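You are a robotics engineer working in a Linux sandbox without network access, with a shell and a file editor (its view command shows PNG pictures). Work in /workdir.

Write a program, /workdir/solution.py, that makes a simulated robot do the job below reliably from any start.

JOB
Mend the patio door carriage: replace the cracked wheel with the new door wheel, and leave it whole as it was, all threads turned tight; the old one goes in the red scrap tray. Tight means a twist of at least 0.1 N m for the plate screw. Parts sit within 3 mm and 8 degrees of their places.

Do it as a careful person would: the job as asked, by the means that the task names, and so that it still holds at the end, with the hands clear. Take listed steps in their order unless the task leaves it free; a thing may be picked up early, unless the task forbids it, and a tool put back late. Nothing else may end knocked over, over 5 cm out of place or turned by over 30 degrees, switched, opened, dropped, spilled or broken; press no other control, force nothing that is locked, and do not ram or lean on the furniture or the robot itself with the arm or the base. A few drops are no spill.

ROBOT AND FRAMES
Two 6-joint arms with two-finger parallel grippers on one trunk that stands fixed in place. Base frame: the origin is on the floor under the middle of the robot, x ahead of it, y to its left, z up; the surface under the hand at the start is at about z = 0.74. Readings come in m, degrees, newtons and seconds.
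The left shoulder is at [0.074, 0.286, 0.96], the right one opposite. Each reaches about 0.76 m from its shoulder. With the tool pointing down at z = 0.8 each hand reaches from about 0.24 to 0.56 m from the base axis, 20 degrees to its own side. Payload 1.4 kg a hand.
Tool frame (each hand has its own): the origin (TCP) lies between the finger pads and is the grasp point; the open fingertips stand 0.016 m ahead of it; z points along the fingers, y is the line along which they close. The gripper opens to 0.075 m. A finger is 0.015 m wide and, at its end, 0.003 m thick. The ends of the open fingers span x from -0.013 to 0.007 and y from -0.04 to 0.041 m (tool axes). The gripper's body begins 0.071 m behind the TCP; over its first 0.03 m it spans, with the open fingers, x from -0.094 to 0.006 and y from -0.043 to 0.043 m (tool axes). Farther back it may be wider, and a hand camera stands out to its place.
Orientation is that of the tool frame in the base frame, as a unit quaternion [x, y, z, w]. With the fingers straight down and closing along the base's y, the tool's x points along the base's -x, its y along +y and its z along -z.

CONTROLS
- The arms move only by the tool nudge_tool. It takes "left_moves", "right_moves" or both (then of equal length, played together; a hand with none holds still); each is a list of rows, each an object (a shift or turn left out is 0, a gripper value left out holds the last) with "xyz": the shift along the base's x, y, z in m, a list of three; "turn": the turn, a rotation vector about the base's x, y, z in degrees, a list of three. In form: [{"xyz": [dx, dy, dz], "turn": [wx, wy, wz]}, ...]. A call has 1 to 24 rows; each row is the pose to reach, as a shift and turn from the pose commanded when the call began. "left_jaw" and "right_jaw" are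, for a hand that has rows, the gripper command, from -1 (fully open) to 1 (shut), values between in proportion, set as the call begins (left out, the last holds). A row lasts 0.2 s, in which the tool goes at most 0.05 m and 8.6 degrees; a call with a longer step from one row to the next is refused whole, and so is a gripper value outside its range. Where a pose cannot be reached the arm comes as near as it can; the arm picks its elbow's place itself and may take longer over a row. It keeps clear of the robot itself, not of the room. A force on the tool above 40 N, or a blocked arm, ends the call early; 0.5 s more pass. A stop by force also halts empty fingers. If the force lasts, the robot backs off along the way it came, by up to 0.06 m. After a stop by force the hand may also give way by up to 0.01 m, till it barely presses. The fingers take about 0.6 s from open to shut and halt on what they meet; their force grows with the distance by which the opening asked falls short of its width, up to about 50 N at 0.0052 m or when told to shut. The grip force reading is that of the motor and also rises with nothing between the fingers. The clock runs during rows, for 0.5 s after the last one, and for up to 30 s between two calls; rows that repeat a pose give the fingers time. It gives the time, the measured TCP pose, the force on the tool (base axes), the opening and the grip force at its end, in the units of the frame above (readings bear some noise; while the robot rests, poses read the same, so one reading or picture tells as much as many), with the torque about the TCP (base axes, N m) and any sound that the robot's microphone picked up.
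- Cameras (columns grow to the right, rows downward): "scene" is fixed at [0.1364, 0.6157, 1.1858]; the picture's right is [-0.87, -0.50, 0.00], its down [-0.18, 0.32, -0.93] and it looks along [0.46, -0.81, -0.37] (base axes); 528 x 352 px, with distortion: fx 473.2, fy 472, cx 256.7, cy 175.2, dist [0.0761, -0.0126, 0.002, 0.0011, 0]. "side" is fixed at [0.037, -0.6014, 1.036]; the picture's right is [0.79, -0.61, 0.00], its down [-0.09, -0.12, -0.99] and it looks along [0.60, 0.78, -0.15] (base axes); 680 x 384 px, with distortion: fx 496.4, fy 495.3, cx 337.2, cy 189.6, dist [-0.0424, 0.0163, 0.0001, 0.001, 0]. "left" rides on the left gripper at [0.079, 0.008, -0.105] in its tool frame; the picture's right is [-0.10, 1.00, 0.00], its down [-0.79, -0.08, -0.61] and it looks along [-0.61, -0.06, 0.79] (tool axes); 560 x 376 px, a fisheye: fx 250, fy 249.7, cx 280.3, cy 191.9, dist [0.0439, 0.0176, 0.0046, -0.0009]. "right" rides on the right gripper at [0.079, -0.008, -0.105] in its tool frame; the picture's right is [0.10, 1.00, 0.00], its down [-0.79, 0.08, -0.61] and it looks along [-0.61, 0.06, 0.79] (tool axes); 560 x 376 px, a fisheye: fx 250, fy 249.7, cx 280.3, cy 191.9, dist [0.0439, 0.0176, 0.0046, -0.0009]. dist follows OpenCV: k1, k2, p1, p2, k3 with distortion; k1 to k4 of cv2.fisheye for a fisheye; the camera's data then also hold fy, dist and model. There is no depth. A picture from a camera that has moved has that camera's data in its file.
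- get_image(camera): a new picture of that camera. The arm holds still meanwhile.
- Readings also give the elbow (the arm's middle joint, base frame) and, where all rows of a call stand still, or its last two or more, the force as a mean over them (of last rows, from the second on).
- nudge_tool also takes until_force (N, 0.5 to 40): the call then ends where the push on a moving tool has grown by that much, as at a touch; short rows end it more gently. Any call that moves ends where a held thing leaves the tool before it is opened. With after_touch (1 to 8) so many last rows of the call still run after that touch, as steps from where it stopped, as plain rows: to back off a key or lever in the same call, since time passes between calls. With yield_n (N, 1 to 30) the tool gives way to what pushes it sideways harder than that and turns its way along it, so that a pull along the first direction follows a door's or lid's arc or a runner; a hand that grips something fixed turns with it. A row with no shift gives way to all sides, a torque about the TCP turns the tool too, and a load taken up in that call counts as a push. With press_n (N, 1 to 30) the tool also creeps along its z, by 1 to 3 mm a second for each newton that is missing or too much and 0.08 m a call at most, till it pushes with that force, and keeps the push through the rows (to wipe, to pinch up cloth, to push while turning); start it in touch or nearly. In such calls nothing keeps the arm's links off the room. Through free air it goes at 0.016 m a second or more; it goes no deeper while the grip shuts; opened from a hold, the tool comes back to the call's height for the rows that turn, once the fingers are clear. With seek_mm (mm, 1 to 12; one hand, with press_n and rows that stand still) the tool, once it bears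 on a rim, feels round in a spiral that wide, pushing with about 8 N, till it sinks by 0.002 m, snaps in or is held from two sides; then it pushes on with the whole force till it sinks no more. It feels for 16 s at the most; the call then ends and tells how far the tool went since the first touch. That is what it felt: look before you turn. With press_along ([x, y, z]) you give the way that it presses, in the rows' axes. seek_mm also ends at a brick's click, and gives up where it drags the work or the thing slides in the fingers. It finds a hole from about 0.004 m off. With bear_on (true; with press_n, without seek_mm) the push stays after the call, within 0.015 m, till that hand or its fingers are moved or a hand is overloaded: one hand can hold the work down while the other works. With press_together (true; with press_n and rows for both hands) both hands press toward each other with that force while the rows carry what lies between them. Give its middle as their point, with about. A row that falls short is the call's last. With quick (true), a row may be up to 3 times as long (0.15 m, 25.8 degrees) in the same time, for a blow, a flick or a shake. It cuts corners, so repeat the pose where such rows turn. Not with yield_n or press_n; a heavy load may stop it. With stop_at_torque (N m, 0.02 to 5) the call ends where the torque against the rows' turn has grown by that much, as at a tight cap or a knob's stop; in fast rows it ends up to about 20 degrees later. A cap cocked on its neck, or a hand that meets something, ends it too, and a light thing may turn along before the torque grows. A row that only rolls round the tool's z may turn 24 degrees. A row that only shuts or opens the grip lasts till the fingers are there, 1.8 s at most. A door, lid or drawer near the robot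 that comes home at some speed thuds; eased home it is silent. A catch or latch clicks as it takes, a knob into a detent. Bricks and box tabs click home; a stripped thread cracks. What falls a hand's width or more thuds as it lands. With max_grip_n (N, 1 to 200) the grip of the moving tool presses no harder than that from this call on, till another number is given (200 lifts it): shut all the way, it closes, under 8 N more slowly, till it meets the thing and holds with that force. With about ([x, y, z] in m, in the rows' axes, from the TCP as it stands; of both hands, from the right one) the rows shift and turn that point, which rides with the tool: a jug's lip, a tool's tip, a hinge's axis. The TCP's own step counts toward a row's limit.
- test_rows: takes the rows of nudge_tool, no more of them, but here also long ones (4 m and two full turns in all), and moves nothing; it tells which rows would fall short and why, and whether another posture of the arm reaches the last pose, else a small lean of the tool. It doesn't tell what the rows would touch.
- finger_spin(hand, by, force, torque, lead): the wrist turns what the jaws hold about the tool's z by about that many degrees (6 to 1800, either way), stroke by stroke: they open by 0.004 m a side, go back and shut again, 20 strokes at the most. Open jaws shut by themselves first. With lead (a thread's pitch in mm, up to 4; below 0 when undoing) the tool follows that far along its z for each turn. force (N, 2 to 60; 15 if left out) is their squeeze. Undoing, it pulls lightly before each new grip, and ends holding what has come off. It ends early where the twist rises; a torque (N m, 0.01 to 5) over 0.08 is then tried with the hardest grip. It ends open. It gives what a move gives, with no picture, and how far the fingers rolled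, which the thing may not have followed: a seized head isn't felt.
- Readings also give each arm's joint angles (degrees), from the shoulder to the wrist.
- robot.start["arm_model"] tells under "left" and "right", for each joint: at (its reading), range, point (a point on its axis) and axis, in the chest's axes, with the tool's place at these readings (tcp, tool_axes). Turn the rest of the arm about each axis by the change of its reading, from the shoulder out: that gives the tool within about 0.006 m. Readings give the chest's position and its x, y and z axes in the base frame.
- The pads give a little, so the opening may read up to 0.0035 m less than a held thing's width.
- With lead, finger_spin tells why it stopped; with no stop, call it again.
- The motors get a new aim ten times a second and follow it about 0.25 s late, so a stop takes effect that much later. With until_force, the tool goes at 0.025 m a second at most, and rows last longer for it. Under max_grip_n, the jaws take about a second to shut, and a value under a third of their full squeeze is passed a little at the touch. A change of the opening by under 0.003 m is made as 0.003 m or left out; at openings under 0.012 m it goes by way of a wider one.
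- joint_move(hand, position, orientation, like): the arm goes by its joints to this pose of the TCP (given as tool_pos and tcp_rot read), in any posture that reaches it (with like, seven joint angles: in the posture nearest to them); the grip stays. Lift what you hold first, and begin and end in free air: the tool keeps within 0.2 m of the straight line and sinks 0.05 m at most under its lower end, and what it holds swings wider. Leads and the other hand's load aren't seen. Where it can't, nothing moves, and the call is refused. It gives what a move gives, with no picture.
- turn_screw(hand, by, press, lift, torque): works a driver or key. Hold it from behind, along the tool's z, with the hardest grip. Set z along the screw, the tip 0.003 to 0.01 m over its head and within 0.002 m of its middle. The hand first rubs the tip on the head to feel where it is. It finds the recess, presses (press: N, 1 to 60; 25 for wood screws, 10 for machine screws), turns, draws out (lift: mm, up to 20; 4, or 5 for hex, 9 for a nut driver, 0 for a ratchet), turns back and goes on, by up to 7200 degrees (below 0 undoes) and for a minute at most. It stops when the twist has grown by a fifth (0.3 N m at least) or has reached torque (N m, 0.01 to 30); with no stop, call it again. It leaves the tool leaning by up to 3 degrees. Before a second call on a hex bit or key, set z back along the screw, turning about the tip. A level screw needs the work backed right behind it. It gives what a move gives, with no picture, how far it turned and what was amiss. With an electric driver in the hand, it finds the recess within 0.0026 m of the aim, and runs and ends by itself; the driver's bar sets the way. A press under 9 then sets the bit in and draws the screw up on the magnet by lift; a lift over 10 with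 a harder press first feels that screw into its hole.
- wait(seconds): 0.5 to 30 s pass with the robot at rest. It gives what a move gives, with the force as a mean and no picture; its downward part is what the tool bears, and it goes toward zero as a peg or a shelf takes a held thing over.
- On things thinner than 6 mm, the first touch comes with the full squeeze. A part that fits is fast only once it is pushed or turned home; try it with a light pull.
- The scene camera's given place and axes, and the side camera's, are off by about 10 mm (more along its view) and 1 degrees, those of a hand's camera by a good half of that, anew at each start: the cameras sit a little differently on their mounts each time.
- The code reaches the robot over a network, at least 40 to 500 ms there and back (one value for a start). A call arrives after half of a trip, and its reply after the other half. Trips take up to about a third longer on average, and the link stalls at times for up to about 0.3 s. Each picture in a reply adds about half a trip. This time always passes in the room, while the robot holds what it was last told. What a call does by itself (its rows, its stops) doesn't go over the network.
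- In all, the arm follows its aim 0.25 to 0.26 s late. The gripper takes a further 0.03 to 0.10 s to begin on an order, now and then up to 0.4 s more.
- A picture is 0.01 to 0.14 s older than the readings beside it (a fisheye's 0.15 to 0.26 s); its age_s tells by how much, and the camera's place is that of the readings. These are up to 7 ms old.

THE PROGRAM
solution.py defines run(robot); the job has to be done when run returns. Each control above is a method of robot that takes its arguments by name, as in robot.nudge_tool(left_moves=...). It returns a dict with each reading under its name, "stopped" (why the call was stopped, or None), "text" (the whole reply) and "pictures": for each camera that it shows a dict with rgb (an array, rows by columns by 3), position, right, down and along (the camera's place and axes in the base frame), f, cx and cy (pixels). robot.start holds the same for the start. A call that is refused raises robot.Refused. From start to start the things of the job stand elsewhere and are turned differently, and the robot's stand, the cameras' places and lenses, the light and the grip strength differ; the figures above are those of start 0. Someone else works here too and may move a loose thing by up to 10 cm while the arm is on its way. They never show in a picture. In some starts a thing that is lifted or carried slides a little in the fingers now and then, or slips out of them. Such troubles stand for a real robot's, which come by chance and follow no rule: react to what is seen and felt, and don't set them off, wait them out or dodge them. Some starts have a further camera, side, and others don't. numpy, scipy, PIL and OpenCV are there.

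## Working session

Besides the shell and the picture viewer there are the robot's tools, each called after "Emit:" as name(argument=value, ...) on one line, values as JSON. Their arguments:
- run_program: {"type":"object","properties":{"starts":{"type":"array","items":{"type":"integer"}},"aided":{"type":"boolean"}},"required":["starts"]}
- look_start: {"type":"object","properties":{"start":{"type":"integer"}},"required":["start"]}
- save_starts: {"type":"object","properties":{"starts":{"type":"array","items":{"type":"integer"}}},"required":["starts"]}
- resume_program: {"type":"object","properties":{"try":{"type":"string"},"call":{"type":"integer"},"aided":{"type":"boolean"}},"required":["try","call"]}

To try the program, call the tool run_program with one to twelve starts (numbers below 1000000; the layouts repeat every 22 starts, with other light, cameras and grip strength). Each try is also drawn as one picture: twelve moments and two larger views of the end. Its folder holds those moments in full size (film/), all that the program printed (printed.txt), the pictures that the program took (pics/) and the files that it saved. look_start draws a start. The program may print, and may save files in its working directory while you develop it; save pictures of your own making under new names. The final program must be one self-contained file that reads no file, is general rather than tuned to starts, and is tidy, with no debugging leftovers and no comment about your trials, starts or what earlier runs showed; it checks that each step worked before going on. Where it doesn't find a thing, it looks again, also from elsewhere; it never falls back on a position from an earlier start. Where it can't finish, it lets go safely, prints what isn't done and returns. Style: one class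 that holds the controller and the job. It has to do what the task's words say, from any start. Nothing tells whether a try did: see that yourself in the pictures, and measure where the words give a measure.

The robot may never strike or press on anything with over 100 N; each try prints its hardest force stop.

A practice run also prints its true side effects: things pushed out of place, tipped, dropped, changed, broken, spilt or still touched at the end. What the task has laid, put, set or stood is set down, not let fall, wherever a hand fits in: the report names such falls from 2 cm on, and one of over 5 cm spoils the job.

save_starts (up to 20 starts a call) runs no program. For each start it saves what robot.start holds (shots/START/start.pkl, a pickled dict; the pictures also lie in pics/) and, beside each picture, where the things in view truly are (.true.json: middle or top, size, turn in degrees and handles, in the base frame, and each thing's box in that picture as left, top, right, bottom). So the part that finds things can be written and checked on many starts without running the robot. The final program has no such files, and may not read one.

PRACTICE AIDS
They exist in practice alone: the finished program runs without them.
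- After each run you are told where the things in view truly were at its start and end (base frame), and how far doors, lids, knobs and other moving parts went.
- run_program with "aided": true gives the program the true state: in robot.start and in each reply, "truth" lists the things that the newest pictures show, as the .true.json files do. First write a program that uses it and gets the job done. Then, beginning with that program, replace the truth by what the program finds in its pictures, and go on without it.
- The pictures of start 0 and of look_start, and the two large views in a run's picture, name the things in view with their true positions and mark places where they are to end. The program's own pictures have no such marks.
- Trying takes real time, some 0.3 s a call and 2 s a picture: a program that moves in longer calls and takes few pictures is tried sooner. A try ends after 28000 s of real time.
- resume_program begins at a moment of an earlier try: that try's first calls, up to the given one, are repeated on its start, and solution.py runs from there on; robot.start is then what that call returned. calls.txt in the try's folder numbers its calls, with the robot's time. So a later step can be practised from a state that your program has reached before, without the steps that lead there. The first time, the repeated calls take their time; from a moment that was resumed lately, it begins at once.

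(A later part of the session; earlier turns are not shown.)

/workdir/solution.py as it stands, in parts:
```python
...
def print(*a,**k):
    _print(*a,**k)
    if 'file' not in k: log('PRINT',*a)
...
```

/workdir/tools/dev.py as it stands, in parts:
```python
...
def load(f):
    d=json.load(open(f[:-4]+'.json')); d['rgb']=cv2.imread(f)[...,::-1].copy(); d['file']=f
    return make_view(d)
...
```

```bash
cd /workdir && grep -n -B12 -A12 "turn_screw(hand" runs/014_start0/solution.py | cut -c1-200; cut -c1-400 runs/014_start0/printed.txt | tail -30; python3 - <<'EOF'
import pickle,json,glob
d=json.load(open(glob.glob('shots/0/pics/*side*.true.json')[0]))
for t in d['things']: print({k:v for k,v in t.items() if k!='box'})
EOF
```

```text
735-    m=restore(robot); C=m.where('carriage')
736-    SWINGS=np.linspace(1,0,11)*(-1)**np.arange(11)
737-    def goal(z,k=0): return standing(apply(C,SCREWS[k]+(0,0,z)),15*DEG)@inv(m.things['driver']['at'])
738-    log('room',m.room('right',goal(.03)),m.room('right',goal(0)))
739-    m.move('left',hand_pose(apply(C,(-.02,.0,.11)),-60*DEG,45*DEG),settle=1)
740-    m.move('right',goal(.04),goal(.015),settle=1)
741-    v=m.snap('right'); m.sight(v,['carriage','strip']); m.find_held(v,'driver',spread(.5,(.3,1,.3))); keep(v,'r1'); tr(m,'shaft'); log(tipat(m))
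742-    for k in range(3):
743-        m.move('right',goal(.009),settle=.8); log(tipat(m))
744-    v=m.snap('right'); m.sight(v,['carriage','strip']); keep(v,'r2'); tr(m,'shaft'); log(tipat(m))
745-    v=m.snap('left'); m.sight(v,['carriage','strip']); keep(v,'l2')
746-    checkpoint(m,'hover')
747:    m.note(m.robot.turn_screw(hand='right',by=-3600,press=10,lift=4))
748-    log(m.state['text']); log(tipat(m))
749-    v=m.snap('left'); keep(v,'l3'); tr(m,'screw')
750-    v=m.snap('right'); keep(v,'r3')
751-
752-CK=b'eJzMvXdAjt//+J+UkpC9qexRKkqoc2Vmr4zM5t0g7cjOXkWIsluSlVSE6twhm1DIKBJKihIa5u++O+ckV6/7dT29Xu/X9/PrD25Xj/u6znmec577vvko7CypVUtO+jN6/LKAbr4KVu7zPQIqXzmJ7DwrX9VxdXF09vQI8G3u7DXfdZG2hY2Lu0h7vpeTp6O
{'name': 'door wheel', 'centre': [0.6, -0.029, 0.748], 'size': [0.044, 0.042, 0.016], 'yaw': 132.0, 'tilt': 0, 'foot_top_z': [0.74, 0.756]}
{'name': 'door wheel', 'centre': [0.484, -0.14, 0.764], 'size': [0.044, 0.042, 0.016], 'yaw': -90.0, 'tilt': 0, 'foot_top_z': [0.756, 0.772]}
{'name': 'side plate', 'centre': [0.49, -0.1, 0.788], 'size': [0.21, 0.046, 0.018], 'yaw': -90.0, 'tilt': 0, 'foot_top_z': [0.779, 0.797]}
{'name': 'plate screw', 'centre': [0.49, -0.006, 0.782], 'size': [0.011, 0.011, 0.016], 'yaw': -90.0, 'tilt': 0, 'foot_top_z': [0.774, 0.79]}
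{'name': 'plate screw', 'centre': [0.49, -0.194, 0.782], 'size': [0.011, 0.011, 0.016], 'yaw': -90.0, 'tilt': 0, 'foot_top_z': [0.774, 0.79]}
{'name': 'cracked wheel', 'centre': [0.484, -0.06, 0.764], 'size': [0.044, 0.042, 0.016], 'yaw': -90.0, 'tilt': 0, 'foot_top_z': [0.756, 0.772]}
{'name': 'red scrap tray', 'top': [0.536, 0.13, 0.744], 'size': [0.084, 0.108], 'yaw': -34.0}
{'name': 'carriage body', 'centre': [0.49, -0.1, 0.767], 'size': [0.21, 0.046, 0.037], 'yaw': -90.0, 'tilt': 0, 'foot_top_z': [0.748, 0.785]}
{'name': 'scrap tray', 'centre': [0.536, 0.13, 0.754], 'size': [0.12, 0.096, 0.028], 'yaw': -124.0, 'tilt': 0, 'foot_top_z': [0.74, 0.768]}
{'name': 'electric cross screwdriver', 'centre': [0.6, -0.343, 0.899], 'size': [0.042, 0.042, 0.134], 'yaw': -94.0, 'tilt': 0, 'foot_top_z': [0.832, 0.966]}
{'name': 'way bar (green end pushed in: it drives in; red: o', 'centre': [0.595, -0.343, 0.848], 'moves': 'slides', 'axis': [-1.0, 0.07, -0.01], 'now': 0.005, 'shut_open': [-0.005, 0.005]}
{'name': 'electric cross screwdriver shaft', 'centre': [0.6, -0.344, 0.795], 'moves': 'turns', 'axis': [-0.01, 0.0, 1.0], 'pivot': [0.601, -0.344, 0.746], 'now': -0.0, 'shut_open': [0.0, 360.0]}
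{'name': 'tool block', 'centre': [0.601, -0.344, 0.775], 'size': [0.105, 0.07, 0.07], 'yaw': -94.0, 'tilt': 0, 'foot_top_z': [0.74, 0.81]}
```

```bash
cd /workdir; ls; wc -l src/*.py; ls runs | tail -20
```

```text
__pycache__
exp
final_v1.py
pics
runs
shots
solution.py
src
start0
tmp.png
tools
view
   85 src/a_geom.py
  285 src/b_vision.py
   52 src/c_arm.py
  172 src/d_shapes.py
  558 src/e_control.py
  625 src/f_job.py
 1777 total
066_start58
066_start59
066_start60
066_start61
066_start62
066_start63
066_start64
066_start65
067_start100
067_start101
067_start102
067_start103
067_start104
067_start105
067_start106
067_start107
067_start108
067_start109
068_start106
069_start64
```

```bash
cd /workdir; cat src/f_job.py
```

```text
    # ------------------------------------------------------------ getting to know the bench

    def calibrate(self, hand, poses):
        """Learns how the arm differs from its readings by looking at the carriage from several sides."""
        for _ in self.lookouts(hand):
            view = self.snap(hand)
            seems = self.spot([view], "stand")
            if seems is not None and hand == "right":
                self.put("stand", upright(seems, BENCH), None)
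            if seems is not None and self.sight(view, "stand", near=seems):
                break
        else:
            raise Unfinished("the carriage is nowhere to be seen")
        views = [view]
        for xyz, yaw, pitch in poses:
            goal = self.where("stand") @ hand_pose(xyz, yaw * DEG, pitch * DEG)
            self.travel(hand, self.within_reach(hand, goal))
            views.append(self.look(hand))
        return views

    def survey(self):
        """Finds the carriage and the other things, and sets both arms right."""
        for hand in HANDS:
            view = make_view(self.robot.start["pictures"][hand])
            for _ in self.lookouts(hand) if not self.find_seat(view, hand) else ():
                if self.find_seat(self.snap(hand), hand):
                    break
        self.add("stand", NOWHERE)
        self.add("body", np.eye(4), "stand")
        self.add("plate", pose((0, 0, PLATE_SEAT)), "body")
        for pin, wheel, spacer in zip(PINS, ("good wheel", "cracked wheel"), ("other spacer", "spacer")):
            self.add(wheel, pose((*pin, WHEEL_SEAT)), "body")
            self.add(spacer, pose((*pin, SPACER_SEAT)), "body")
        views = self.calibrate("right", [((-0.17, -0.03, 0.29), 0, 0), ((-0.05, 0.04, 0.27), 30, 25)])
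        for name in ("block", "tray", "new wheel", "leaflet"):
            self.add(name, NOWHERE)
        self.add("driver", pose((0, 0, BLOCK_FLOOR)), "block")
        for name in ("block", "tray", "new wheel"):
            self.find(name, views=views)
        seems = self.spot(views, "leaflet")
        if seems is not None:
            self.put("leaflet", upright(seems, BENCH), None)
        grid = bench_grid(0, 0.01)
        for view in views:
            self.pose_view(view)
            self.bare |= in_sight(view, grid) & (colours(view, grid)["grey"] > 0.5)
        self.tell_wheels(self.inspect()[-1])
        self.calibrate("left", [((-0.1, 0.12, 0.16), -45, 55)])

    def tell_wheels(self, view):
        """The cracked wheel has yellowed. Notes which of the two pins it is on."""
        rim = circle(0, 0, 0.013, 0.0215, 60)["edges"][:, :3]
        rim = rim[rim[:, 0] < -0.012]
        good, cracked = (colours(view, apply(self.where(name), rim))["yellow"].mean()
                         for name in ("good wheel", "cracked wheel"))
        log("yellow", good, cracked)
        if good > cracked:
            for a, b in (("good wheel", "cracked wheel"), ("other spacer", "spacer")):
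                self.things[a]["at"], self.things[b]["at"] = self.things[b]["at"], self.things[a]["at"]
        self.pin = self.things["cracked wheel"]["at"][:2, 3]

    def free_spots(self, name, near):
        """Bare places on the bench with room for a thing and the fingers round it, the nearest first."""
        grid, out, taken = bench_grid(0, 0.01), [], list(self.used_spots)
        points = outer_points(KINDS[name]["shape"])
        places = grid[12:38:2, 10:-10:2].reshape(-1, 3)
        for xyz in places[np.argsort(norm(places[:, :2] - near[:2]))]:
            if any(norm((xyz - each)[:2]) < 0.03 for each in taken):
                continue
            for at in (standing(xyz, heading(self.where("stand"))) @ lie for lie in KINDS[name]["lies"]):
                covered = apply(at, points)
                cells = np.round((covered - grid[0, 0])[:, :2] / 0.01).astype(int).clip(0, np.array(self.bare.shape) - 1)
                if self.bare[tuple(cells.T)].mean() > 0.9 and all(
                        distance(covered, thing["shape"], self.where(each)).min() > 0.035
                        for each, thing in self.things.items() if each != name):
                    out.append(at)
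                    taken.append(xyz)
            if len(out) >= 16 * len(KINDS[name]["lies"]):
                break
        return out

    # ------------------------------------------------------------ carrying things

    def reach_for(self, hand, name, at, grip, margin):
        """The thing's pose at a place, turned, if it is round, so that the hand has room to grip it; or None."""
        places = [at]
        if len(KINDS[name]["half"]) == 1:
            easiest = heading(self.where("stand")) if at[2, 3] > BENCH + 0.01 else self.bearing(hand, at)
            places = [standing(at[:3, 3], easiest + turn * DEG) for turn in sorted(range(-70, 71, 10), key=abs)]
        for place in places:
            if self.clearance(hand, raised(place @ grip, 0.006), KINDS[name]["width"] + 0.016, name) > margin:
                room = self.room(hand, place @ grip, raised(place @ grip, 0.05))
                if room > 400 * margin:
                    return place
                if room < -25:
                    break
        return None

    def plan(self, name, ways, start, targets):
        """The best of the ways to hold a thing with which it can be both taken and brought to one of the targets."""
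        for margin, (hand, pitch) in product(MARGINS[:-1], ways):
            places = (self.reach_for(hand, name, at, pinch(name, pitch), margin) for at in [start] + targets)
            if next(places) is not None and any(place is not None for place in places):
                return hand, pitch
        return None

    def best_place(self, name, way, targets):
        """The first of the targets at which the hand has ample room, or else the most."""
        places = (self.reach_for(way[0], name, at, pinch(name, way[1]), margin) for margin, at in product(MARGINS, targets))
        return next((place for place in places if place is not None), None)

    def take(self, name, way):
        hand, kind, grip, seated = way[0], KINDS[name], pinch(name, way[1]), self.things[name]["by"] == "body"
        self.make_way(hand)
        self.grip(hand, kind["width"] + 0.016)
        hover = 0.04 if name == "driver" else 0.022
        for height in (0.05, hover + 0.002, None):
            place = self.best_place(name, way, [self.where(name)])
            if place is None:
                raise Trouble(f"there is no room to grip the {name}")
            if height:
                self.travel(hand, raised(place @ grip, height), exactly=True)
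                view = self.look(hand)
                if seated:
                    self.find_body(view)
                elif not (self.sight(view, name, kind["doubt"]) or self.sight(view, name, ASKEW, share=0.62)):
                    raise Trouble(f"the {name} is not where it was", name)
        goal = place @ grip
        self.align(hand, raised(goal, hover), (0, 0, 0.016), 1.2 * MM)
        self.sink(hand, goal)
        log_truth(self, "at the " + name, fmt(gap(self.tool(hand), goal)))
        if abs(self.grip(hand, 0, kind["squeeze"]) - kind["width"]) > 3.5 * MM:
            self.grip(hand, kind["width"] + 0.016)
            raise Trouble(f"the fingers missed the {name}", name)
        slip = gap(inv(self.tool(hand)) @ goal, np.eye(4)) * (1, 0, 1, 0, 1, 0)
        self.things[name].update(at=moved(np.eye(4), slip) @ inv(grip), by=hand, way=way)
        rise = max(0.025, BENCH + PIN_TOP + 0.015 - place[2, 3]) if place[2, 3] > BENCH + 0.01 else 0.025
        self.move(hand, goal, raised(goal, rise), stride=0.007, load=kind["weight"])
        log_truth(self, "lifted " + name, fmt(gap(self.tool(hand), raised(goal, rise))))
        self.find_held(self.look(hand))

    def carry(self, name, ways, targets):
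        """Takes a thing up, and returns a target that the hand can bring it to.

        Where no one grip will do for both ends, the thing is laid down in front of the robot and taken anew.
        """
        thing = self.things[name]
        for _ in range(2):
            way = None if thing["way"] else self.plan(name, ways, self.where(name), targets)
            log("plan", name, way)
            if way:
                self.take(name, way)
            place = self.best_place(name, thing["way"], targets) if thing["way"] in ways else None
            if place is not None:
                return place
            spots = self.free_spots(name, np.array([0.37, -0.25] if name == "driver" else [0.39, 0.02]))
            self.lay_aside(name, [spot for spot in spots if self.plan(name, ways, spot, targets)])
        raise Unfinished(f"the {name} can't be brought to its place")

    def lay(self, name, place, on=None):
        """Sets a held thing down, on the bench or in the tray, and sees that it lies there."""
        thing = self.things[name]
        hand = thing["by"]
        self.travel(hand, raised(place, 0.04) @ inv(thing["at"]), exactly=True)
        view = self.look(hand)
        self.find_held(view)
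        if on:
            inside = inv(self.where(on)) @ place
            if not self.sight(view, on, ON_BENCH):
                raise Trouble(f"the {on} is not where it was", on)
            place = self.where(on) @ inside
        goal = place @ inv(thing["at"])
        self.align(hand, raised(goal, 0.035), within=2.5 * MM)
        self.sink(hand, goal, 0.008)
        self.move(hand, raised(goal, -0.002), load=0.0)
        log_truth(self, "laid " + name, fmt(gap(self.tool(hand), goal)))
        self.release(hand, on)
        self.put(name, pose(gap(self.tool(hand), goal)[:3] * (1, 1, 0)) @ place, on)
        self.move(hand, raised(goal, 0.05), stride=0.012)
        if not self.sight(self.look(hand), name, thing["doubt"]):
            raise Trouble(f"the {name} doesn't lie where it was put", name)

    def lay_aside(self, name, spots, ways=()):
        """Lays a thing on one of these spots of the bench."""
        way = self.things[name]["way"]
        if not way:
            plans = (self.plan(name, some, self.where(name), spots)
                     for some in (ways, LYING_WAYS if name == "driver" else ALL_WAYS))
            way = next(filter(None, plans), None)
            log("plan aside", name, way, len(spots))
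            if way:
                self.take(name, way)
        place = self.best_place(name, way, spots) if way else None
        if place is None:
            raise Unfinished(f"the {name} can't be brought within reach")
        self.used_spots.append((place @ inv(LYING) if name == "driver" else place)[:3, 3])
        self.lay(name, place)

    def take_off(self, name, offset):
        """Takes a part off the carriage and lays it near this place in the carriage's frame."""
        if self.things[name]["by"] is not None:
            self.lay_aside(name, self.free_spots(name, apply(self.where("stand"), offset)), FINE_WAYS)

    def scrap(self, name):
        inside = apply(inv(self.where("tray")), self.where(name)[:3, 3])
        if self.things[name]["way"] or (np.abs(inside) > (0.03, 0.042, 0.012)).any():
            places = [self.where("tray") @ pose((0, y, TRAY_FLOOR)) for y in (0, -0.015, 0.015)]
            self.lay(name, self.carry(name, ALL_WAYS, places), "tray")

    def seat_goal(self, name, turn, height, aside=(0, 0)):
        """The tool's pose for a held part at this height over the carriage's base, above its seat or a little aside."""
        return self.where("body") @ standing((*(self.home(name)[:2, 3] + aside), height), turn) @ inv(self.things[name]["at"])

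    def on_carriage(self, name):
        """A thing's place in the carriage's frame."""
        return (inv(self.where("body")) @ self.where(name))[:3, 3]

    def find_pin(self, name, turn, aim):
        """Lowers a held part lightly, here and there round its pin, till it drops over that.

        The plate goes down in one stroke and isn't shaken, since its screws hang loose in it.
        """
        weight, drift = KINDS[name]["weight"], np.zeros(2)
        strokes = [(PLATE_SEAT, 1.5, 0)] if name == "plate" else [(PIN_TOP - 0.003, push, 0.6) for push in (0, 0.6)]
        for count, aside in enumerate(SEARCH + aim):
            if count:
                self.move("right", self.seat_goal(name, turn, PIN_TOP + 0.007, aside - drift), stride=0.004,
                          load=weight, wiggle=0.6)
            for height, push, wiggle in strokes:
                self.move("right", self.seat_goal(name, turn, height, aside - drift), stride=0.003 if wiggle else 0.005,
                          load=weight - push, wiggle=wiggle)
                log_truth(self, "seeking")
                if self.on_carriage(name)[2] < PIN_TOP - 0.0025:
                    return
            drift += 0.6 * ((self.on_carriage(name) - self.home(name)[:3, 3])[:2] - aside)
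        raise Trouble(f"the {name} doesn't find the pin")

    def slip_on(self, name):
        """Slips a part over its pin, or the plate over both with its screws over their threads, and sees that it sits."""
        thing, seat = self.things[name], SEATS[name]
        if thing["by"] == "body":
            return
        turn = heading(self.carry(name, FINE_WAYS, [self.where("body") @ self.home(name)])) - heading(self.where("body"))
        self.travel("right", self.seat_goal(name, turn, PIN_TOP + 0.022), exactly=True)
        for hover in (0.012, 0.005):
            view = self.look("right")
            self.find_body(view)
            self.find_held(view)
            aim = -self.screws_aside(view) if name == "plate" else np.zeros(2)
            self.align("right", self.seat_goal(name, turn, PIN_TOP + hover, aim), thing["at"][:3, 3], hover / 6)
        log_truth(self, "over the pin")
        self.find_pin(name, turn, aim)
        for push, wiggle in ((1.5, 0), (3, 0.3), (6, 0.4), (12, 0.4)):
            self.move("right", self.seat_goal(name, turn, seat), stride=0.005, load=thing["weight"] - push, wiggle=wiggle)
            log_truth(self, "pushed", self.state["right_wrist_force"])
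            if self.on_carriage(name)[2] < seat + 0.7 * MM:
                break
        if self.on_carriage(name)[2] > seat + 2.5 * MM:
            raise Trouble(f"the {name} doesn't go down over the pin")
        goal = self.seat_goal(name, turn, seat)
        self.move("right", goal, load=0.0)
        self.release("right", "body", 0.012)
        thing["at"] = self.home(name)
        self.move("right", raised(goal, 0.05), stride=0.008)
        view = self.look("right")
        self.find_body(view)
        seen = self.refine([view], name, spread(1.0, 1.0))
        log_truth(self, "seated " + name, fmt(gap(thing["at"], self.home(name))))
        if not seen or norm(gap(thing["at"], self.home(name))[:3]) > 2 * MM:
            raise Trouble(f"the {name} doesn't sit on its seat", name)
        thing["at"] = self.home(name)

    # ------------------------------------------------------------ the driver

    def over_screw(self, index, height):
< truncated lines 277-335 >
...een in its block")
        self.settle("right", goal(start, pitch), wiggle=0.6)
        self.grip("right", 0, 15)
        self.move("right", *(goal(yaw, pitch) for yaw in np.linspace(start, end, 7)))
        self.grip("right", OPEN)
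        self.move("right", goal(end, pitch) @ pose((0, 0, -0.06)))
        driver["at"] = standing((0, 0, BLOCK_FLOOR), end - faces - wanted)

    def take_driver(self):
        if self.held("right") == "driver" and not self.things["driver"]["way"]:
            return
        self.stow_driver()
        self.see_driver(0.055, 0.02)
        goal = self.where("driver") @ self.driver_grip()
        self.settle("right", goal, wiggle=0.6)
        if abs(self.grip("right", 0) - KINDS["driver"]["width"]) > 3 * MM:
            self.grip("right", OPEN)
            self.move("right", goal @ pose((0, 0, -0.06)))
            raise Trouble("the fingers missed the driver")
        self.put("driver", self.where("driver"), "right")
        clear = self.wield(raised(self.where("driver"), BLOCK_TOP + 0.012))
        self.move("right", self.tool("right"), clear, stride=0.012, load=KINDS["driver"]["weight"])
        log_truth(self, "lifted driver")

    def side_pose(self, point):
        """A pose, clear of the right hand, from which the left hand's camera sees the driver's tip at this point."""
        points, right = gripper_points(75)[0], gripper_solids(42) + CAMERA
        for away, yaw in product((0.11, 0.15, 0.2, 0.25, 0.3, 0.35), (-75, -62, -50, -90)):
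            goal = standing((*point[:2], 0.9), yaw * DEG) @ hand_pose((-away, 0, 0), 0, 55 * DEG)
            swept = np.vstack([apply(raised(goal, height), points) for height in (0, 0.04, 0.08, 0.13)])
            if distance(swept, right, self.tool("right")).min() > 0.018 and self.room("left", goal) > 2:
                return goal
        return None

    def watch_driver(self, work):
        """Returns the place of the held driver's tip in the frame of the work, as both hands' cameras see it."""
        goal = self.side_pose(self.where("driver")[:3, 3])
        if goal is not None and norm(gap(goal, self.tool("left"))[:3]) > 0.06:
            self.travel("left", goal)
        views = [self.look(hand) for hand in HANDS]
        for view, doubt in zip(views, (ON_BENCH / 4, None)):
            if work == "block" and self.edges_shown(view, work) > 40:
                self.sight(view, work, doubt)
        if not self.refine(views, "driver", spread(2, 1), self.tool("right")[:3, 3], (1, 3)):
            raise Trouble("the driver can't be made out in the hand")
        log_truth(self, "watched")
        return (inv(self.where(work)) @ self.where("driver"))[:3, 3]

    def steer(self, work, at, within):
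        """Brings the held driver to a pose in the frame of the work, till both hands' cameras see its tip there."""
        for _ in range(4):
            self.watch_driver(work)
            goal = self.wield(self.where(work) @ at)
            if not self.align("right", goal, self.things["driver"]["at"][:3, 3], within):
                return

    def insert_driver(self):
        """Stands the held driver in its block."""
        self.make_way("right")
        self.travel("right", self.in_block(BLOCK_TOP + 0.02, 0.07) @ self.driver_grip(), exactly=True)
        view = self.look("right")
        self.find_held(view)
        if not self.sight(view, "block", ON_BENCH):
            raise Trouble("the block is not where it was", "block")
        self.travel("right", self.wield(self.in_block(BLOCK_TOP + 0.016)), exactly=True)
        self.steer("block", pose((0, 0, BLOCK_TOP + 0.007)), 1.5 * MM)
        self.move("right", self.wield(self.in_block(BLOCK_TOP - 0.016)), stride=0.006)
        tip = self.watch_driver("block")
        log("in the block", np.round(tip / MM, 1))
        if tip[2] > BLOCK_TOP - 0.006 or norm(tip[:2]) > 0.007:
            raise Trouble("the driver doesn't go into its hole")
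        self.make_way("right")
        self.move("right", self.wield(self.in_block(BLOCK_FLOOR + 0.002)), stride=0.012)
        self.move("right", self.wield(self.in_block()), load=0.0)
        self.release("right", "block", OPEN)
        self.things["driver"]["at"] = standing((0, 0, BLOCK_FLOOR), heading(self.things["driver"]["at"]))
        self.move("right", self.tool("right") @ pose((0, 0, -0.05)))

    def stow_driver(self):
        """Sees to it that the driver stands in its block, facing the robot, even if it has fallen."""
        driver = self.things["driver"]
        if driver["by"] is None or driver["way"]:
            self.carry("driver", RIGHTING_WAYS, [self.in_block(BLOCK_TOP)])
        if driver["by"] == "right":
            self.insert_driver()
        self.make_way("right")
        self.grip("right", OPEN)
        for _ in range(5):
            self.see_driver(0.1, 0.035)
            log_truth(self, "stowed", round(heading(driver["at"]) / DEG))
            if abs(heading(driver["at"])) < 15 * DEG:
                return
            self.turn_driver()
        raise Trouble("the driver doesn't turn in its block")

    def bar_shows(self, view):
        """Which way the bar is set, by the coloured end that stands far out; 0 if neither does."""
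        ends = apply(self.where("driver"), [[(side * x, 0.004, 0.1025) for x in (0.0235, 0.025, 0.0265)] for side in (-1, 1)])
        red, green = (colours(view, end)[colour].mean() for end, colour in zip(ends, ("red", "green")))
        log("bar", red, green)
        return 0 if abs(red - green) < 0.3 else UNDO if green > red else TIGHTEN

    def set_bar(self, way):
        """The left hand squeezes the driver's bar over: red end in to undo, green end in to tighten."""
        driver = self.things["driver"]
        shown = standing((0.43, -0.03, 1.03), 20 * DEG) @ pose(rotvec=(25 * DEG, 0, 0)) @ pose((0, 0, -0.164))
        self.travel("right", shown @ inv(driver["at"]), exactly=True)
        self.find_held(self.snap("right"))
        in_hand = driver["at"]
        self.note_bar(None)
        self.grip("left", OPEN)
        self.move("left", self.where("driver") @ bar_pinch(way, 0.13))
        try:
            for force in (6, 15, 30, None):
                self.settle("left", self.where("driver") @ bar_pinch(way, 0.05))
                view = self.snap("left")
                if not self.refine([view], "driver", spread(3, 1.5), self.tool("right")[:3, 3], (1, 3)):
                    raise Trouble("the left hand can't make out the driver")
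                if self.bar_shows(view) == way:
                    self.note_bar(way)
                    return
                if force:
                    self.align("left", self.where("driver") @ bar_pinch(way, 0.045), within=1.5 * MM)
                    self.move("left", self.where("driver") @ bar_pinch(way, 0), stride=0.01)
                    log_truth(self, "at the bar")
                    self.grip("left", 0, force)
                    log_truth(self, "pinched", self.width("left"))
                    self.grip("left", OPEN)
                    self.move("left", self.where("driver") @ bar_pinch(way, 0.04), stride=0.015)
            raise Trouble("the bar doesn't go over")
        finally:
            self.move("left", self.where("driver") @ bar_pinch(way, 0.13))
            driver["at"] = in_hand
            self.make_way("right")

    def bit_goal(self, index, height, back=0.0, turn=0.0):
        """The tool's pose for the bit at this height over where it sits in a tight screw."""
        return self.wield(self.over_screw(index, HEAD_TOP - RECESS + height) @ standing((-back, 0, 0), turn))

    def bit(self, index):
        """How far the bit is from where it sits in a tight screw."""
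        return self.on_carriage("driver") - (*SCREWS[index], HEAD_TOP - RECESS)

    def set_bit(self, index):
        """Sets the bit lightly in a screw's recess."""
        rise = self.screw_rise[index]
        self.make_way("right")
        self.travel("right", self.bit_goal(index, 0.032, 0.06), exactly=True)
        view = self.look("right")
        self.find_body(view)
        self.find_held(view)
        self.travel("right", self.bit_goal(index, rise + 0.016), exactly=True)
        self.steer("body", inv(self.where("body")) @ self.over_screw(index, HEAD_TOP - RECESS + rise + 0.0065), 1.0 * MM)
        log_truth(self, "over the screw")
        aim = self.sink("right", self.bit_goal(index, rise + 0.001), 0.003, self.things["driver"]["at"][:3, 3])
        log_truth(self, "down")
        self.move("right", raised(aim, -0.002 - rise / 2), stride=0.003)
        log_truth(self, "rubbed")
        self.move("right", self.bit_goal(index, self.bit(index)[2]), load=KINDS["driver"]["weight"] - 2.5)
        log_truth(self, "set in")
        self.watch_driver("body")
        if norm(self.bit(index)[:2]) > 2.2 * MM:
            raise Trouble("the bit missed the recess")

    def draw_bit(self, index, way):
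        """Takes the bit out of a screw. After tightening it is wedged till the twist is taken off it."""
        height = self.bit(index)[2]
        for turn in (4, 2, 6, 0, 8) if way == TIGHTEN else (0,):
            self.move("right", self.bit_goal(index, height, turn=turn * DEG), load=KINDS["driver"]["weight"] - 1)
            self.move("right", self.bit_goal(index, height + 0.008, turn=turn * DEG), stride=0.004,
                      load=KINDS["driver"]["weight"], wiggle=0.5 if way == TIGHTEN else 0)
            log_truth(self, "drawn", turn, self.state["right_torque"], self.state["right_wrist_force"])
            if self.bit(index)[2] > height + 0.004:
                break
        self.move("right", self.bit_goal(index, 0.03), stride=0.008)

    def turn_screw(self, index, way):
        """Presses on a screw, which makes the driver run, till the screw is out of its thread or the clutch trips."""
        self.set_bit(index)
        self.move("right", self.bit_goal(index, THREAD / 2), load=KINDS["driver"]["weight"] - 14)
        track, tripped, steady = [], False, False
        while len(track) < 20 and not tripped and not steady:
            track.append(self.bit(index))
            log_truth(self, "running", self.state["right_torque"], self.state["right_wrist_force"])
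            tripped = way == TIGHTEN and "click" in self.state["text"]
            steady = len(track) > 5 and np.ptp(track[-4 if way == UNDO else -6:], axis=0).max() < 0.6 * MM
            if norm((track[-1] - track[0])[:2]) > 5 * MM:
                break
            self.pause(0.5)
        tight = tripped or self.state["right_torque"][2] > 0.15
        self.move("right", self.bit_goal(index, track[-1][2] + 0.001), load=KINDS["driver"]["weight"] - 2)
        try:
            self.watch_driver("body")
            end = self.bit(index)
            log_truth(self, "eased", np.round(end / MM, 1), tripped, steady, tight)
        finally:
            self.draw_bit(index, way)
        log_truth(self, "off the screw")
        done = steady and end[2] > 0.4 * THREAD if way == UNDO else tight and end[2] < 0.4 * THREAD
        if not done or norm(end[:2]) > 3 * MM:
            raise Trouble("the screw didn't go all the way")
        self.screw_rise[index] = THREAD if way == UNDO else 0.0

    def turn_screws(self, way):
        """Undoes or tightens both screws. After trouble with one of them, the other comes first."""
        self.take_driver()
        if self.bar != way:
            self.set_bar(way)
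        for index in list(self.screw_order):
            if (self.screw_rise[index] > 0) == (way == TIGHTEN):
                self.screw_order = [1 - index, index]
                self.turn_screw(index, way)
        self.screw_order = [0, 1]

    # ------------------------------------------------------------ the job

    def take_stock(self):
        """Looks whether the loose things still stand where they did."""
        next(self.lookouts("right"))
        view = self.look("right")
        for name in ("block", "tray", "new wheel"):
            if self.edges_shown(view, name) > 40 and not self.sight(view, name, ON_BENCH):
                self.find(name, views=[view])

    def back_off(self):
        """Lifts both hands off the work."""
        for hand in HANDS:
            name, here = self.held(hand), self.tool(hand)
            self.load[hand] = KINDS[name]["weight"] if name else 0.0
            if (self.where(name) if name else here)[2, 3] < BENCH + 0.08:
                self.move(hand, here, self.within_reach(hand, raised(here, 0.035)), stride=0.01)

    def park(self):
        for hand in HANDS:
            self.make_way(hand)

    def attempt(self, step, *arguments):
        trouble = None
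        for _ in range(12):
            try:
                if trouble:
                    self.back_off()
                    if trouble.lost:
                        self.find_again(trouble.lost)
                return step(*arguments)
            except Trouble as error:
                print(f"Trying again: {error}.")
                trouble = error
        raise Unfinished(str(trouble))

    def steps(self):
        return [("find the carriage and the things round it", self.survey),
                ("undo the plate's screws", self.turn_screws, UNDO),
                ("put the driver down", self.stow_driver),
                ("look over the bench", self.take_stock),
                ("take the plate off", self.take_off, "plate", (-0.12, -0.02, 0)),
                ("take the spacer off", self.take_off, "spacer", (-0.1, 0.13, 0)),
                ("scrap the cracked wheel", self.scrap, "cracked wheel"),
                ("fit the new wheel", self.slip_on, "new wheel"),
                ("fit the spacer", self.slip_on, "spacer"),
                ("fit the plate", self.slip_on, "plate"),
                ("tighten the plate's screws", self.turn_screws, TIGHTEN),
                ("put the driver back", self.stow_driver),
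                ("take the hands away", self.park)]

    def let_go(self):
        """Puts down whatever the hands hold, as well as can be, and takes them away."""
        steps = [(self.back_off,)]
        for name in filter(None, map(self.held, HANDS)):
            steps.append((self.stow_driver,) if name == "driver" else
                         (self.lay_aside, name, self.free_spots(name, self.where(name)[:3, 3])))
        for step in steps + [(self.park,)]:
            try:
                self.attempt(*step)
            except (Unfinished, self.robot.Refused) as error:
                print(f"While letting go: {error}.")

    def work(self):
        steps = self.steps()
        for count, (_, *step) in enumerate(steps):
            try:
                self.attempt(*step)
            except (Unfinished, self.robot.Refused) as error:
                print(f"Stopping: {error}. Not done: {', '.join(each[0] for each in steps[count:-1])}.")
                self.let_go()
                return
        print("The carriage is mended.")


def run(robot):
    CarriageMender(robot).work()
```

```bash
cd /workdir; sed -n 275,340p src/f_job.py; cat src/d_shapes.py
```

```text
    def over_screw(self, index, height):
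        """The driver's pose with its tip at this height over a screw, turned the way the arm reaches it."""
        at = self.where("body") @ pose((*SCREWS[index], height))
        return standing(at[:3, 3], 0.8 * self.bearing("right", at))

    def in_block(self, height=BLOCK_FLOOR, back=0.0):
        """The driver's pose with its tip at this height in, or over, the block's hole."""
        return self.where("block") @ pose((-back, 0, height))

    def driver_grip(self):
        """The grip with the least pitch at which the arm reaches both the block and the screws with ease."""
        places = [self.in_block(), self.in_block(BLOCK_TOP), self.over_screw(0, 0.06), self.over_screw(1, 0.06)]
        rooms = {pitch: self.room("right", *(at @ pinch("driver", pitch) for at in places)) for pitch in range(28, 57, 2)}
        pitch = max(rooms, key=lambda each: min(rooms[each], 4))
        if rooms[pitch] < -3:
            raise Unfinished("the driver is out of reach")
        return pinch("driver", pitch)

    def wield(self, at):
        """The tool's pose for the held driver at this pose, or leaning toward the robot if the arm is too short."""
        for lean in range(13):
            goal = at @ pose(rotvec=(0, -lean * DEG, 0)) @ inv(self.things["driver"]["at"])
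            if not self.too_far("right", goal):
                break
        return goal

    def note_bar(self, way):
        self.bar, self.things["driver"]["shape"] = way, driver_shape(way)

    def see_driver(self, back, up):
        """Looks at the driver in its block, from this far behind and above the grip. The bar's red end marks its front."""
        driver = self.things["driver"]
        self.travel("right", self.in_block(BLOCK_FLOOR + up, back) @ self.driver_grip(), exactly=True)
        view = self.look("right")
        if not self.sight(view, "block", ON_BENCH):
            raise Trouble("the block is not where it was", "block")
        if not self.refine([view], "driver", spread((1, 1, 0.3), (0.7, 0.7, 3)), widen=(1, 3)):
            raise Trouble("the driver is not seen in its block", "driver")
        turns, ends = turned(0, 90, 180, -90), [[(side * x, 0, 0.101) for x in (0.017, 0.02, 0.024)] for side in (-1, 1)]
        shown = [colours(view, apply(self.where("driver") @ turn, ends)) for turn in turns]
        merits = [each["red"][0].mean() + each["green"][1].mean() for each in shown]
        log("faces", np.round(merits, 2))
        driver["at"] = driver["at"] @ turns[np.argmax(merits + np.array([0.25, 0, 0, 0]))]

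    def turn_driver(self):
        """Turns the driver in its block by one stroke toward the way that the block faces."""
        driver, middle = self.things["driver"], self.bearing("right", self.where("block"))

        def goal(yaw, pitch):
            return standing(self.where("driver")[:3, 3], middle + yaw) @ pinch("driver", pitch)

        wanted = -heading(driver["at"])
        slack = 10 * DEG * np.sign(wanted)
        faces = wrap(heading(self.where("driver")) - middle + slack, 90 * DEG) - slack
        start, end = np.clip([faces, faces + wanted], -45 * DEG, 45 * DEG)
        pitch = max(range(36, 91, 6), key=lambda each: min(self.room("right", goal(start, each), goal(end, each)), 4))
        log("turn driver", np.degrees([wanted, faces, start, end]), pitch)
        self.travel("right", goal(start, pitch) @ pose((0, 0, -0.06)), exactly=True)
        if not self.sight(self.look("right"), "driver"):
            raise Trouble("the driver is not seen in its block")
        self.settle("right", goal(start, pitch), wiggle=0.6)
        self.grip("right", 0, 15)
        self.move("right", *(goal(yaw, pitch) for yaw in np.linspace(start, end, 7)))
        self.grip("right", OPEN)
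        self.move("right", goal(end, pitch) @ pose((0, 0, -0.06)))


# ---------------------------------------------------------------- the things, measured in m
# Each frame lies under its thing's middle. The carriage's has y along the plate and the wheels toward -x.

BENCH = 0.74
PINS = [(-0.006, y) for y in (-0.04, 0.04)]
SCREWS = [(0.0, y) for y in (-0.094, 0.094)]
WHEEL_SEAT, SPACER_SEAT, PLATE_SEAT, PIN_TOP = 0.0157, 0.0315, 0.0382, 0.045
PLATE_THICK, HEAD_TOP, RECESS, THREAD = 0.0066, 0.05, 0.0027, 0.004
BLOCK_TOP, BLOCK_FLOOR, TRAY_FLOOR, BAR_TRAVEL = 0.07, 0.006, 0.004, 0.005

STAND = box(-0.044, 0.042, -0.1279, 0.1279, 0, 0.0069) + box(-0.0319, 0.0295, -0.1141, 0.1141, 0.0069, 0.0137)
STAND += [piece for x in (-0.0371, 0.035) for y in (-0.1211, 0.1211)
          for piece in disc(x, y, 0.0069, 0.009, 0.0025, "t", 8)]
STAND += box(0.08, 0.1106, -0.1001, -0.0199, 0, 0.0128)
BODY = [piece for ends in ((-0.1053, -0.0831), (0.0831, 0.1053))
        for piece in box(-0.0231, 0.0231, *ends, 0.0137, 0.0379, "ts")]
BODY += box(0.0192, 0.0231, -0.0831, 0.0831, 0.0137, 0.037, "t") + [circle(*xy, 0.0379, 0.0029, 10) for xy in SCREWS]
BODY += [piece for xy in PINS for piece in disc(*xy, 0.0137, 0.0428, 0.006, "s")]
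PLATE = box(-0.0231, 0.0231, -0.1052, 0.1052, 0, PLATE_THICK, "tb") + [circle(*xy, PLATE_THICK, 0.0063) for xy in PINS]
PLATE += box(-0.0056, 0.0056, -0.0245, 0.0245, PLATE_THICK, 0.018, "tb")
PLATE += [piece for xy in SCREWS for piece in disc(*xy, PLATE_THICK, 0.016, 0.0055, "")]
HEAD = disc(0, 0, 0, 0.0031, 0.0053, "tb", 20)
WHEEL = disc(0, 0, 0.0012, 0.0148, 0.022, "tb", 40) + [circle(0, 0, 0.0148, 0.006, 14)]
SPACER = disc(0, 0, 0, 0.0058, 0.012, "tb", 32)
BLOCK = box(-0.035, 0.035, -0.0525, 0.0525, 0, BLOCK_TOP) + [circle(0, 0, BLOCK_TOP, 0.0054, 14)]
TRAY = box(-0.048, 0.048, -0.06, 0.06, 0, 0.027)[1:] + box(-0.048, 0.048, -0.06, 0.06, 0, TRAY_FLOOR, "")
TRAY += [box(*wall, 0, 0.027, "")[0] for wall in ((-0.048, -0.044, -0.06, 0.06), (0.044, 0.048, -0.06, 0.06),
                                                  (-0.048, 0.048, -0.06, -0.056), (-0.048, 0.048, 0.056, 0.06))]
BOARD = [(-0.05, -0.21, 0.002), (-0.05, 0.21, 0.002), (0.1, 0.21, 0.265), (0.1, -0.21, 0.265)]
LEAFLET = outline(BOARD, step=8 * MM) + [solid(BOARD + [(0.14, y, 0) for y in (-0.21, 0.21)])]


def driver_shape(bar=None):
    """The driver with its tip at the origin. Where it is known which way the bar is set, that and the pads show too."""
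    corners = [disc(x, y, 0.118, 0.22, 0.006, "s", step=5 * MM) for x in (-0.015, 0.015) for y in (-0.015, 0.015)]
    out = [corner[1] for corner in corners] + [solid(np.vstack([corner[0]["corners"] for corner in corners]))]
    for side in (-1, 1):
        out += [line((side * 0.0195, -0.012, z), (side * 0.0195, 0.012, z)) for z in (0.1135, 0.2193)]
        out += [line((-0.012, side * 0.0195, z), (0.012, side * 0.0195, z)) for z in (0.1135, 0.2193)]
    out += disc(0, 0, 0.0944, 0.1135, 0.0142, "bs", 30) + disc(0, 0, 0.0866, 0.0944, 0.0142, "bs", 14, foot=0.007)
    out += disc(0, 0, 0.007, 0.0866, 0.003, "s") + disc(0, 0, 0, 0.007, 0.0029, "s", step=2 * MM, foot=0.0007)
    if bar is not None:
        shift = bar * BAR_TRAVEL
        out += box(shift - 0.0254, shift + 0.0254, -0.004, 0.004, 0.0984, 0.1067, step=3 * MM, trim=0.5 * MM)
        for y in (-0.0213, 0.0213):
            out += outline([(x, y, z) for x, z, _ in rectangle(-0.013, 0.013, 0.1263, 0.1903, 0)])
    return out


def turned(*yaws):
    return [standing((0, 0, 0), yaw * DEG) for yaw in yaws]


# The driver on its side, with the handle over the origin.
LYING = pose((0.166, 0, 0.021), (0, -90 * DEG, 0)) @ turned(180)[0]
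# The doubt about a thing that stands flat on the bench, and about one that may lean on something.
ON_BENCH, ASKEW = spread((5, 5, 0.01), (0.01, 0.01, 4)), spread(6, 7)

# How each kind of thing looks from above: its colour, the height where that shows, its half sizes or radius,
# the ways and heights at which it may lie under that outline, and how rough a first guess and a later one are.
# For what gets carried: its width between the fingers, the height of their tips, the squeeze and its weight in N.
USUAL = {"lies": turned(0), "levels": (0,), "rough": spread((7, 7, 2), (0.5, 0.5, 6)), "doubt": ON_BENCH}
KINDS = {
    "stand": {"shape": STAND, "colour": "blue", "top": 0.01, "half": (0.043, 0.128),
              "rough": spread((12, 12, 15), (3, 3, 5))},
    "body": {"shape": BODY},
    "block": {"shape": BLOCK, "colour": "yellow", "top": 0.05, "half": (0.04, 0.055),
              "lies": turned(*range(-60, 91, 30))},
    "tray": {"shape": TRAY, "colour": "red", "top": 0.016, "half": (0.05, 0.062), "lies": turned(*range(-60, 91, 30))},
    "leaflet": {"shape": LEAFLET, "colour": "white", "top": 0.0, "half": (0.05, 0.22),
                "rough": spread((7, 28, 2), (0.5, 0.5, 6))},
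    "driver": {"shape": driver_shape(), "colour": "deep blue", "top": 0.03, "half": (0.028, 0.057),
               "lies": [turn @ LYING for turn in turned(90, -90)], "levels": (0, 0.025), "rough": spread(9, (9, 9, 7)),
               "doubt": spread(4, 2.5), "width": 0.042, "squeeze": 200, "weight": 3.1},
    "plate": {"shape": PLATE, "colour": "white", "top": 0.006, "half": (0.023, 0.105),
              "width": 0.051, "tips": 0.008, "squeeze": 40, "weight": 2.7},
    "new wheel": {"shape": WHEEL, "colour": "white", "top": 0.012, "half": (0.023,),
                  "width": 0.043, "tips": 0.003, "squeeze": 25, "weight": 0.2},
    "cracked wheel": {"shape": WHEEL, "colour": "yellow", "top": 0.012, "half": (0.023,),
                      "width": 0.043, "tips": 0.003, "squeeze": 25, "weight": 0.2},
    "spacer": {"shape": SPACER, "colour": "yellow", "top": 0.005, "half": (0.013,),
               "width": 0.023, "tips": 0.001, "squeeze": 20, "weight": 0.1},
    "good wheel": {"shape": WHEEL},
    "other spacer": {"shape": SPACER},
}
KINDS = {name: {**USUAL, **kind} for name, kind in KINDS.items()}
SEATS = {"cracked wheel": WHEEL_SEAT, "new wheel": WHEEL_SEAT, "spacer": SPACER_SEAT, "plate": PLATE_SEAT}


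def finger_outline(width):
    """The edges of both fingers that their own camera sees, in the tool's frame."""
    back = np.array([(5.25, 3.3, 15), (5.3, 4.6, 8), (5.5, 6.45, -4), (5.65, 9.45, -16), (5.8, 15.35, -30),
                     (6.0, 20.2, -42), (6.1, 24.9, -54)]) * MM
    face = np.array([(-3.3, 0, 15.5), (-12.8, 0.33, 8), (-22.8, 0.52, -4), (-33.1, 1.35, -15)]) * MM
    tip = np.array([(5.25, 0.4, 16), (5.25, 2.6, 16)]) * MM
    out = []
    for side in (-1, 1):
        for corners, step in ((back, 2 * MM), (face, 3 * MM), (tip, 0.4 * MM)):
            corners = (corners + (0, width / 2, 0)) * (1, side, 1)
            out += [line(a, b, step, 0) for a, b in zip(corners, corners[1:])]
    return out


@lru_cache(maxsize=None)
def gripper_solids(millimetres):
    """The gripper's fingers, at an opening of so many mm, and its body, in the tool's frame."""
    sections = np.array([(-4, 3.4, 16), (-14, 4.6, 8), (-34, 9.5, -16), (-66, 22, -46), (-94, 26, -66)]) * MM
    out = [solid([(x, side * (millimetres * MM / 2 + y), z) for far, thick, z in pair
                  for x in (far, 0.006) for y in (0, thick)])
           for side in (-1, 1) for pair in zip(sections, sections[1:])]
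    return out + box(-0.09, 0.008, -0.05, 0.05, -0.09, -0.06, "") + box(-0.075, -0.013, -0.03, 0.03, -0.25, -0.09, "")


CAMERA = box(0.075, 0.1, -0.02, 0.02, -0.128, -0.103, "") + box(0, 0.075, -0.004, 0.004, -0.125, -0.115, "")


@lru_cache(maxsize=None)
def gripper_points(millimetres):
    """Points all over the gripper and its camera, and how much room each of them wants."""
    points = outer_points(gripper_solids(millimetres) + CAMERA)
    return points, np.minimum(0.08 * (0.016 - points[:, 2]), 0.008)


# ---------------------------------------------------------------- colours, and first guesses of where things are

CELL = 4 * MM


def bench_grid(height, cell=CELL):
    axes = np.arange(0.2, 0.85, cell), np.arange(-0.6, 0.4, cell), [BENCH + height]
    return np.stack(np.meshgrid(*axes, indexing="ij"), -1)[:, :, 0]


def colours(view, points):
    """How much, from 0 to 1, the view shows each colour at these points. The bench is taken to be grey."""
    if "grey" not in view:
        spots = bench_grid(0, 0.02)[2:-8, 7:-7]
        spots = spots[in_sight(view, spots)]
        view["grey"] = np.median(sample(view["image"], project(view, spots)), 0) if len(spots) > 40 else 110
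    r, g, b = np.moveaxis(np.log((sample(view["image"], project(view, points)) + 8) / (view["grey"] + 8)), -1, 0)
    signs = {"blue": b - r - 0.28, "deep blue": b - r - 1.1, "red": r - g - 0.55, "green": g - np.maximum(r, b) - 0.25,
             "yellow": np.minimum(r - b - 0.32, 0.55 - r + g), "white": np.minimum(g - 0.3, 0.32 - np.abs(r - b)),
             "grey": np.minimum(0.2 - np.abs(r - b), 0.7 - np.abs(g))}
    return {name: (0.5 + 5 * sign).clip(0, 1) for name, sign in signs.items()}


def guesses(view, kind, level=0.0):
    """The upright poses at which the view shows most of the kind's colour, with little of it round about."""
    grid = bench_grid(level + kind["top"])
    seen = in_sight(view, grid).astype(np.float32)
    colour = (colours(view, grid)[kind["colour"]] * seen).astype(np.float32)
    reach = int(norm(np.array(kind["half"])) / CELL) + 6
    x, y = np.mgrid[-reach:reach + 1, -reach:reach + 1] * CELL
    yaws = np.arange(-90, 90, 10) * DEG if len(kind["half"]) == 2 else [0.0]
    scores = []
    for yaw in yaws:
        along = np.abs([x * np.cos(yaw) + y * np.sin(yaw), y * np.cos(yaw) - x * np.sin(yaw)])
        beyond = (np.array([np.hypot(x, y)] if len(yaws) == 1 else along).T - kind["half"]).max(-1).T
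        shares = []
        for zone in (beyond < 0, (beyond > 0.004) & (beyond < 0.02)):
            zone = (zone / zone.sum()).astype(np.float32)
            sums = [cv2.filter2D(layer, -1, zone, borderType=cv2.BORDER_CONSTANT) for layer in (colour, seen)]
            shares.append(sums[0] / np.maximum(sums[1], 0.7))
        scores.append(shares[0] - shares[1])
    best, out = np.max(scores, 0), []
    while len(out) < 3 and best.max() > 0.12:
        i, j = np.unravel_index(best.argmax(), best.shape)
        out.append(standing((*grid[i, j, :2], BENCH + level), yaws[np.argmax([score[i, j] for score in scores])]))
        best[norm(grid - grid[i, j]) < 1.5 * min(kind["half"])] = 0
    return out
```

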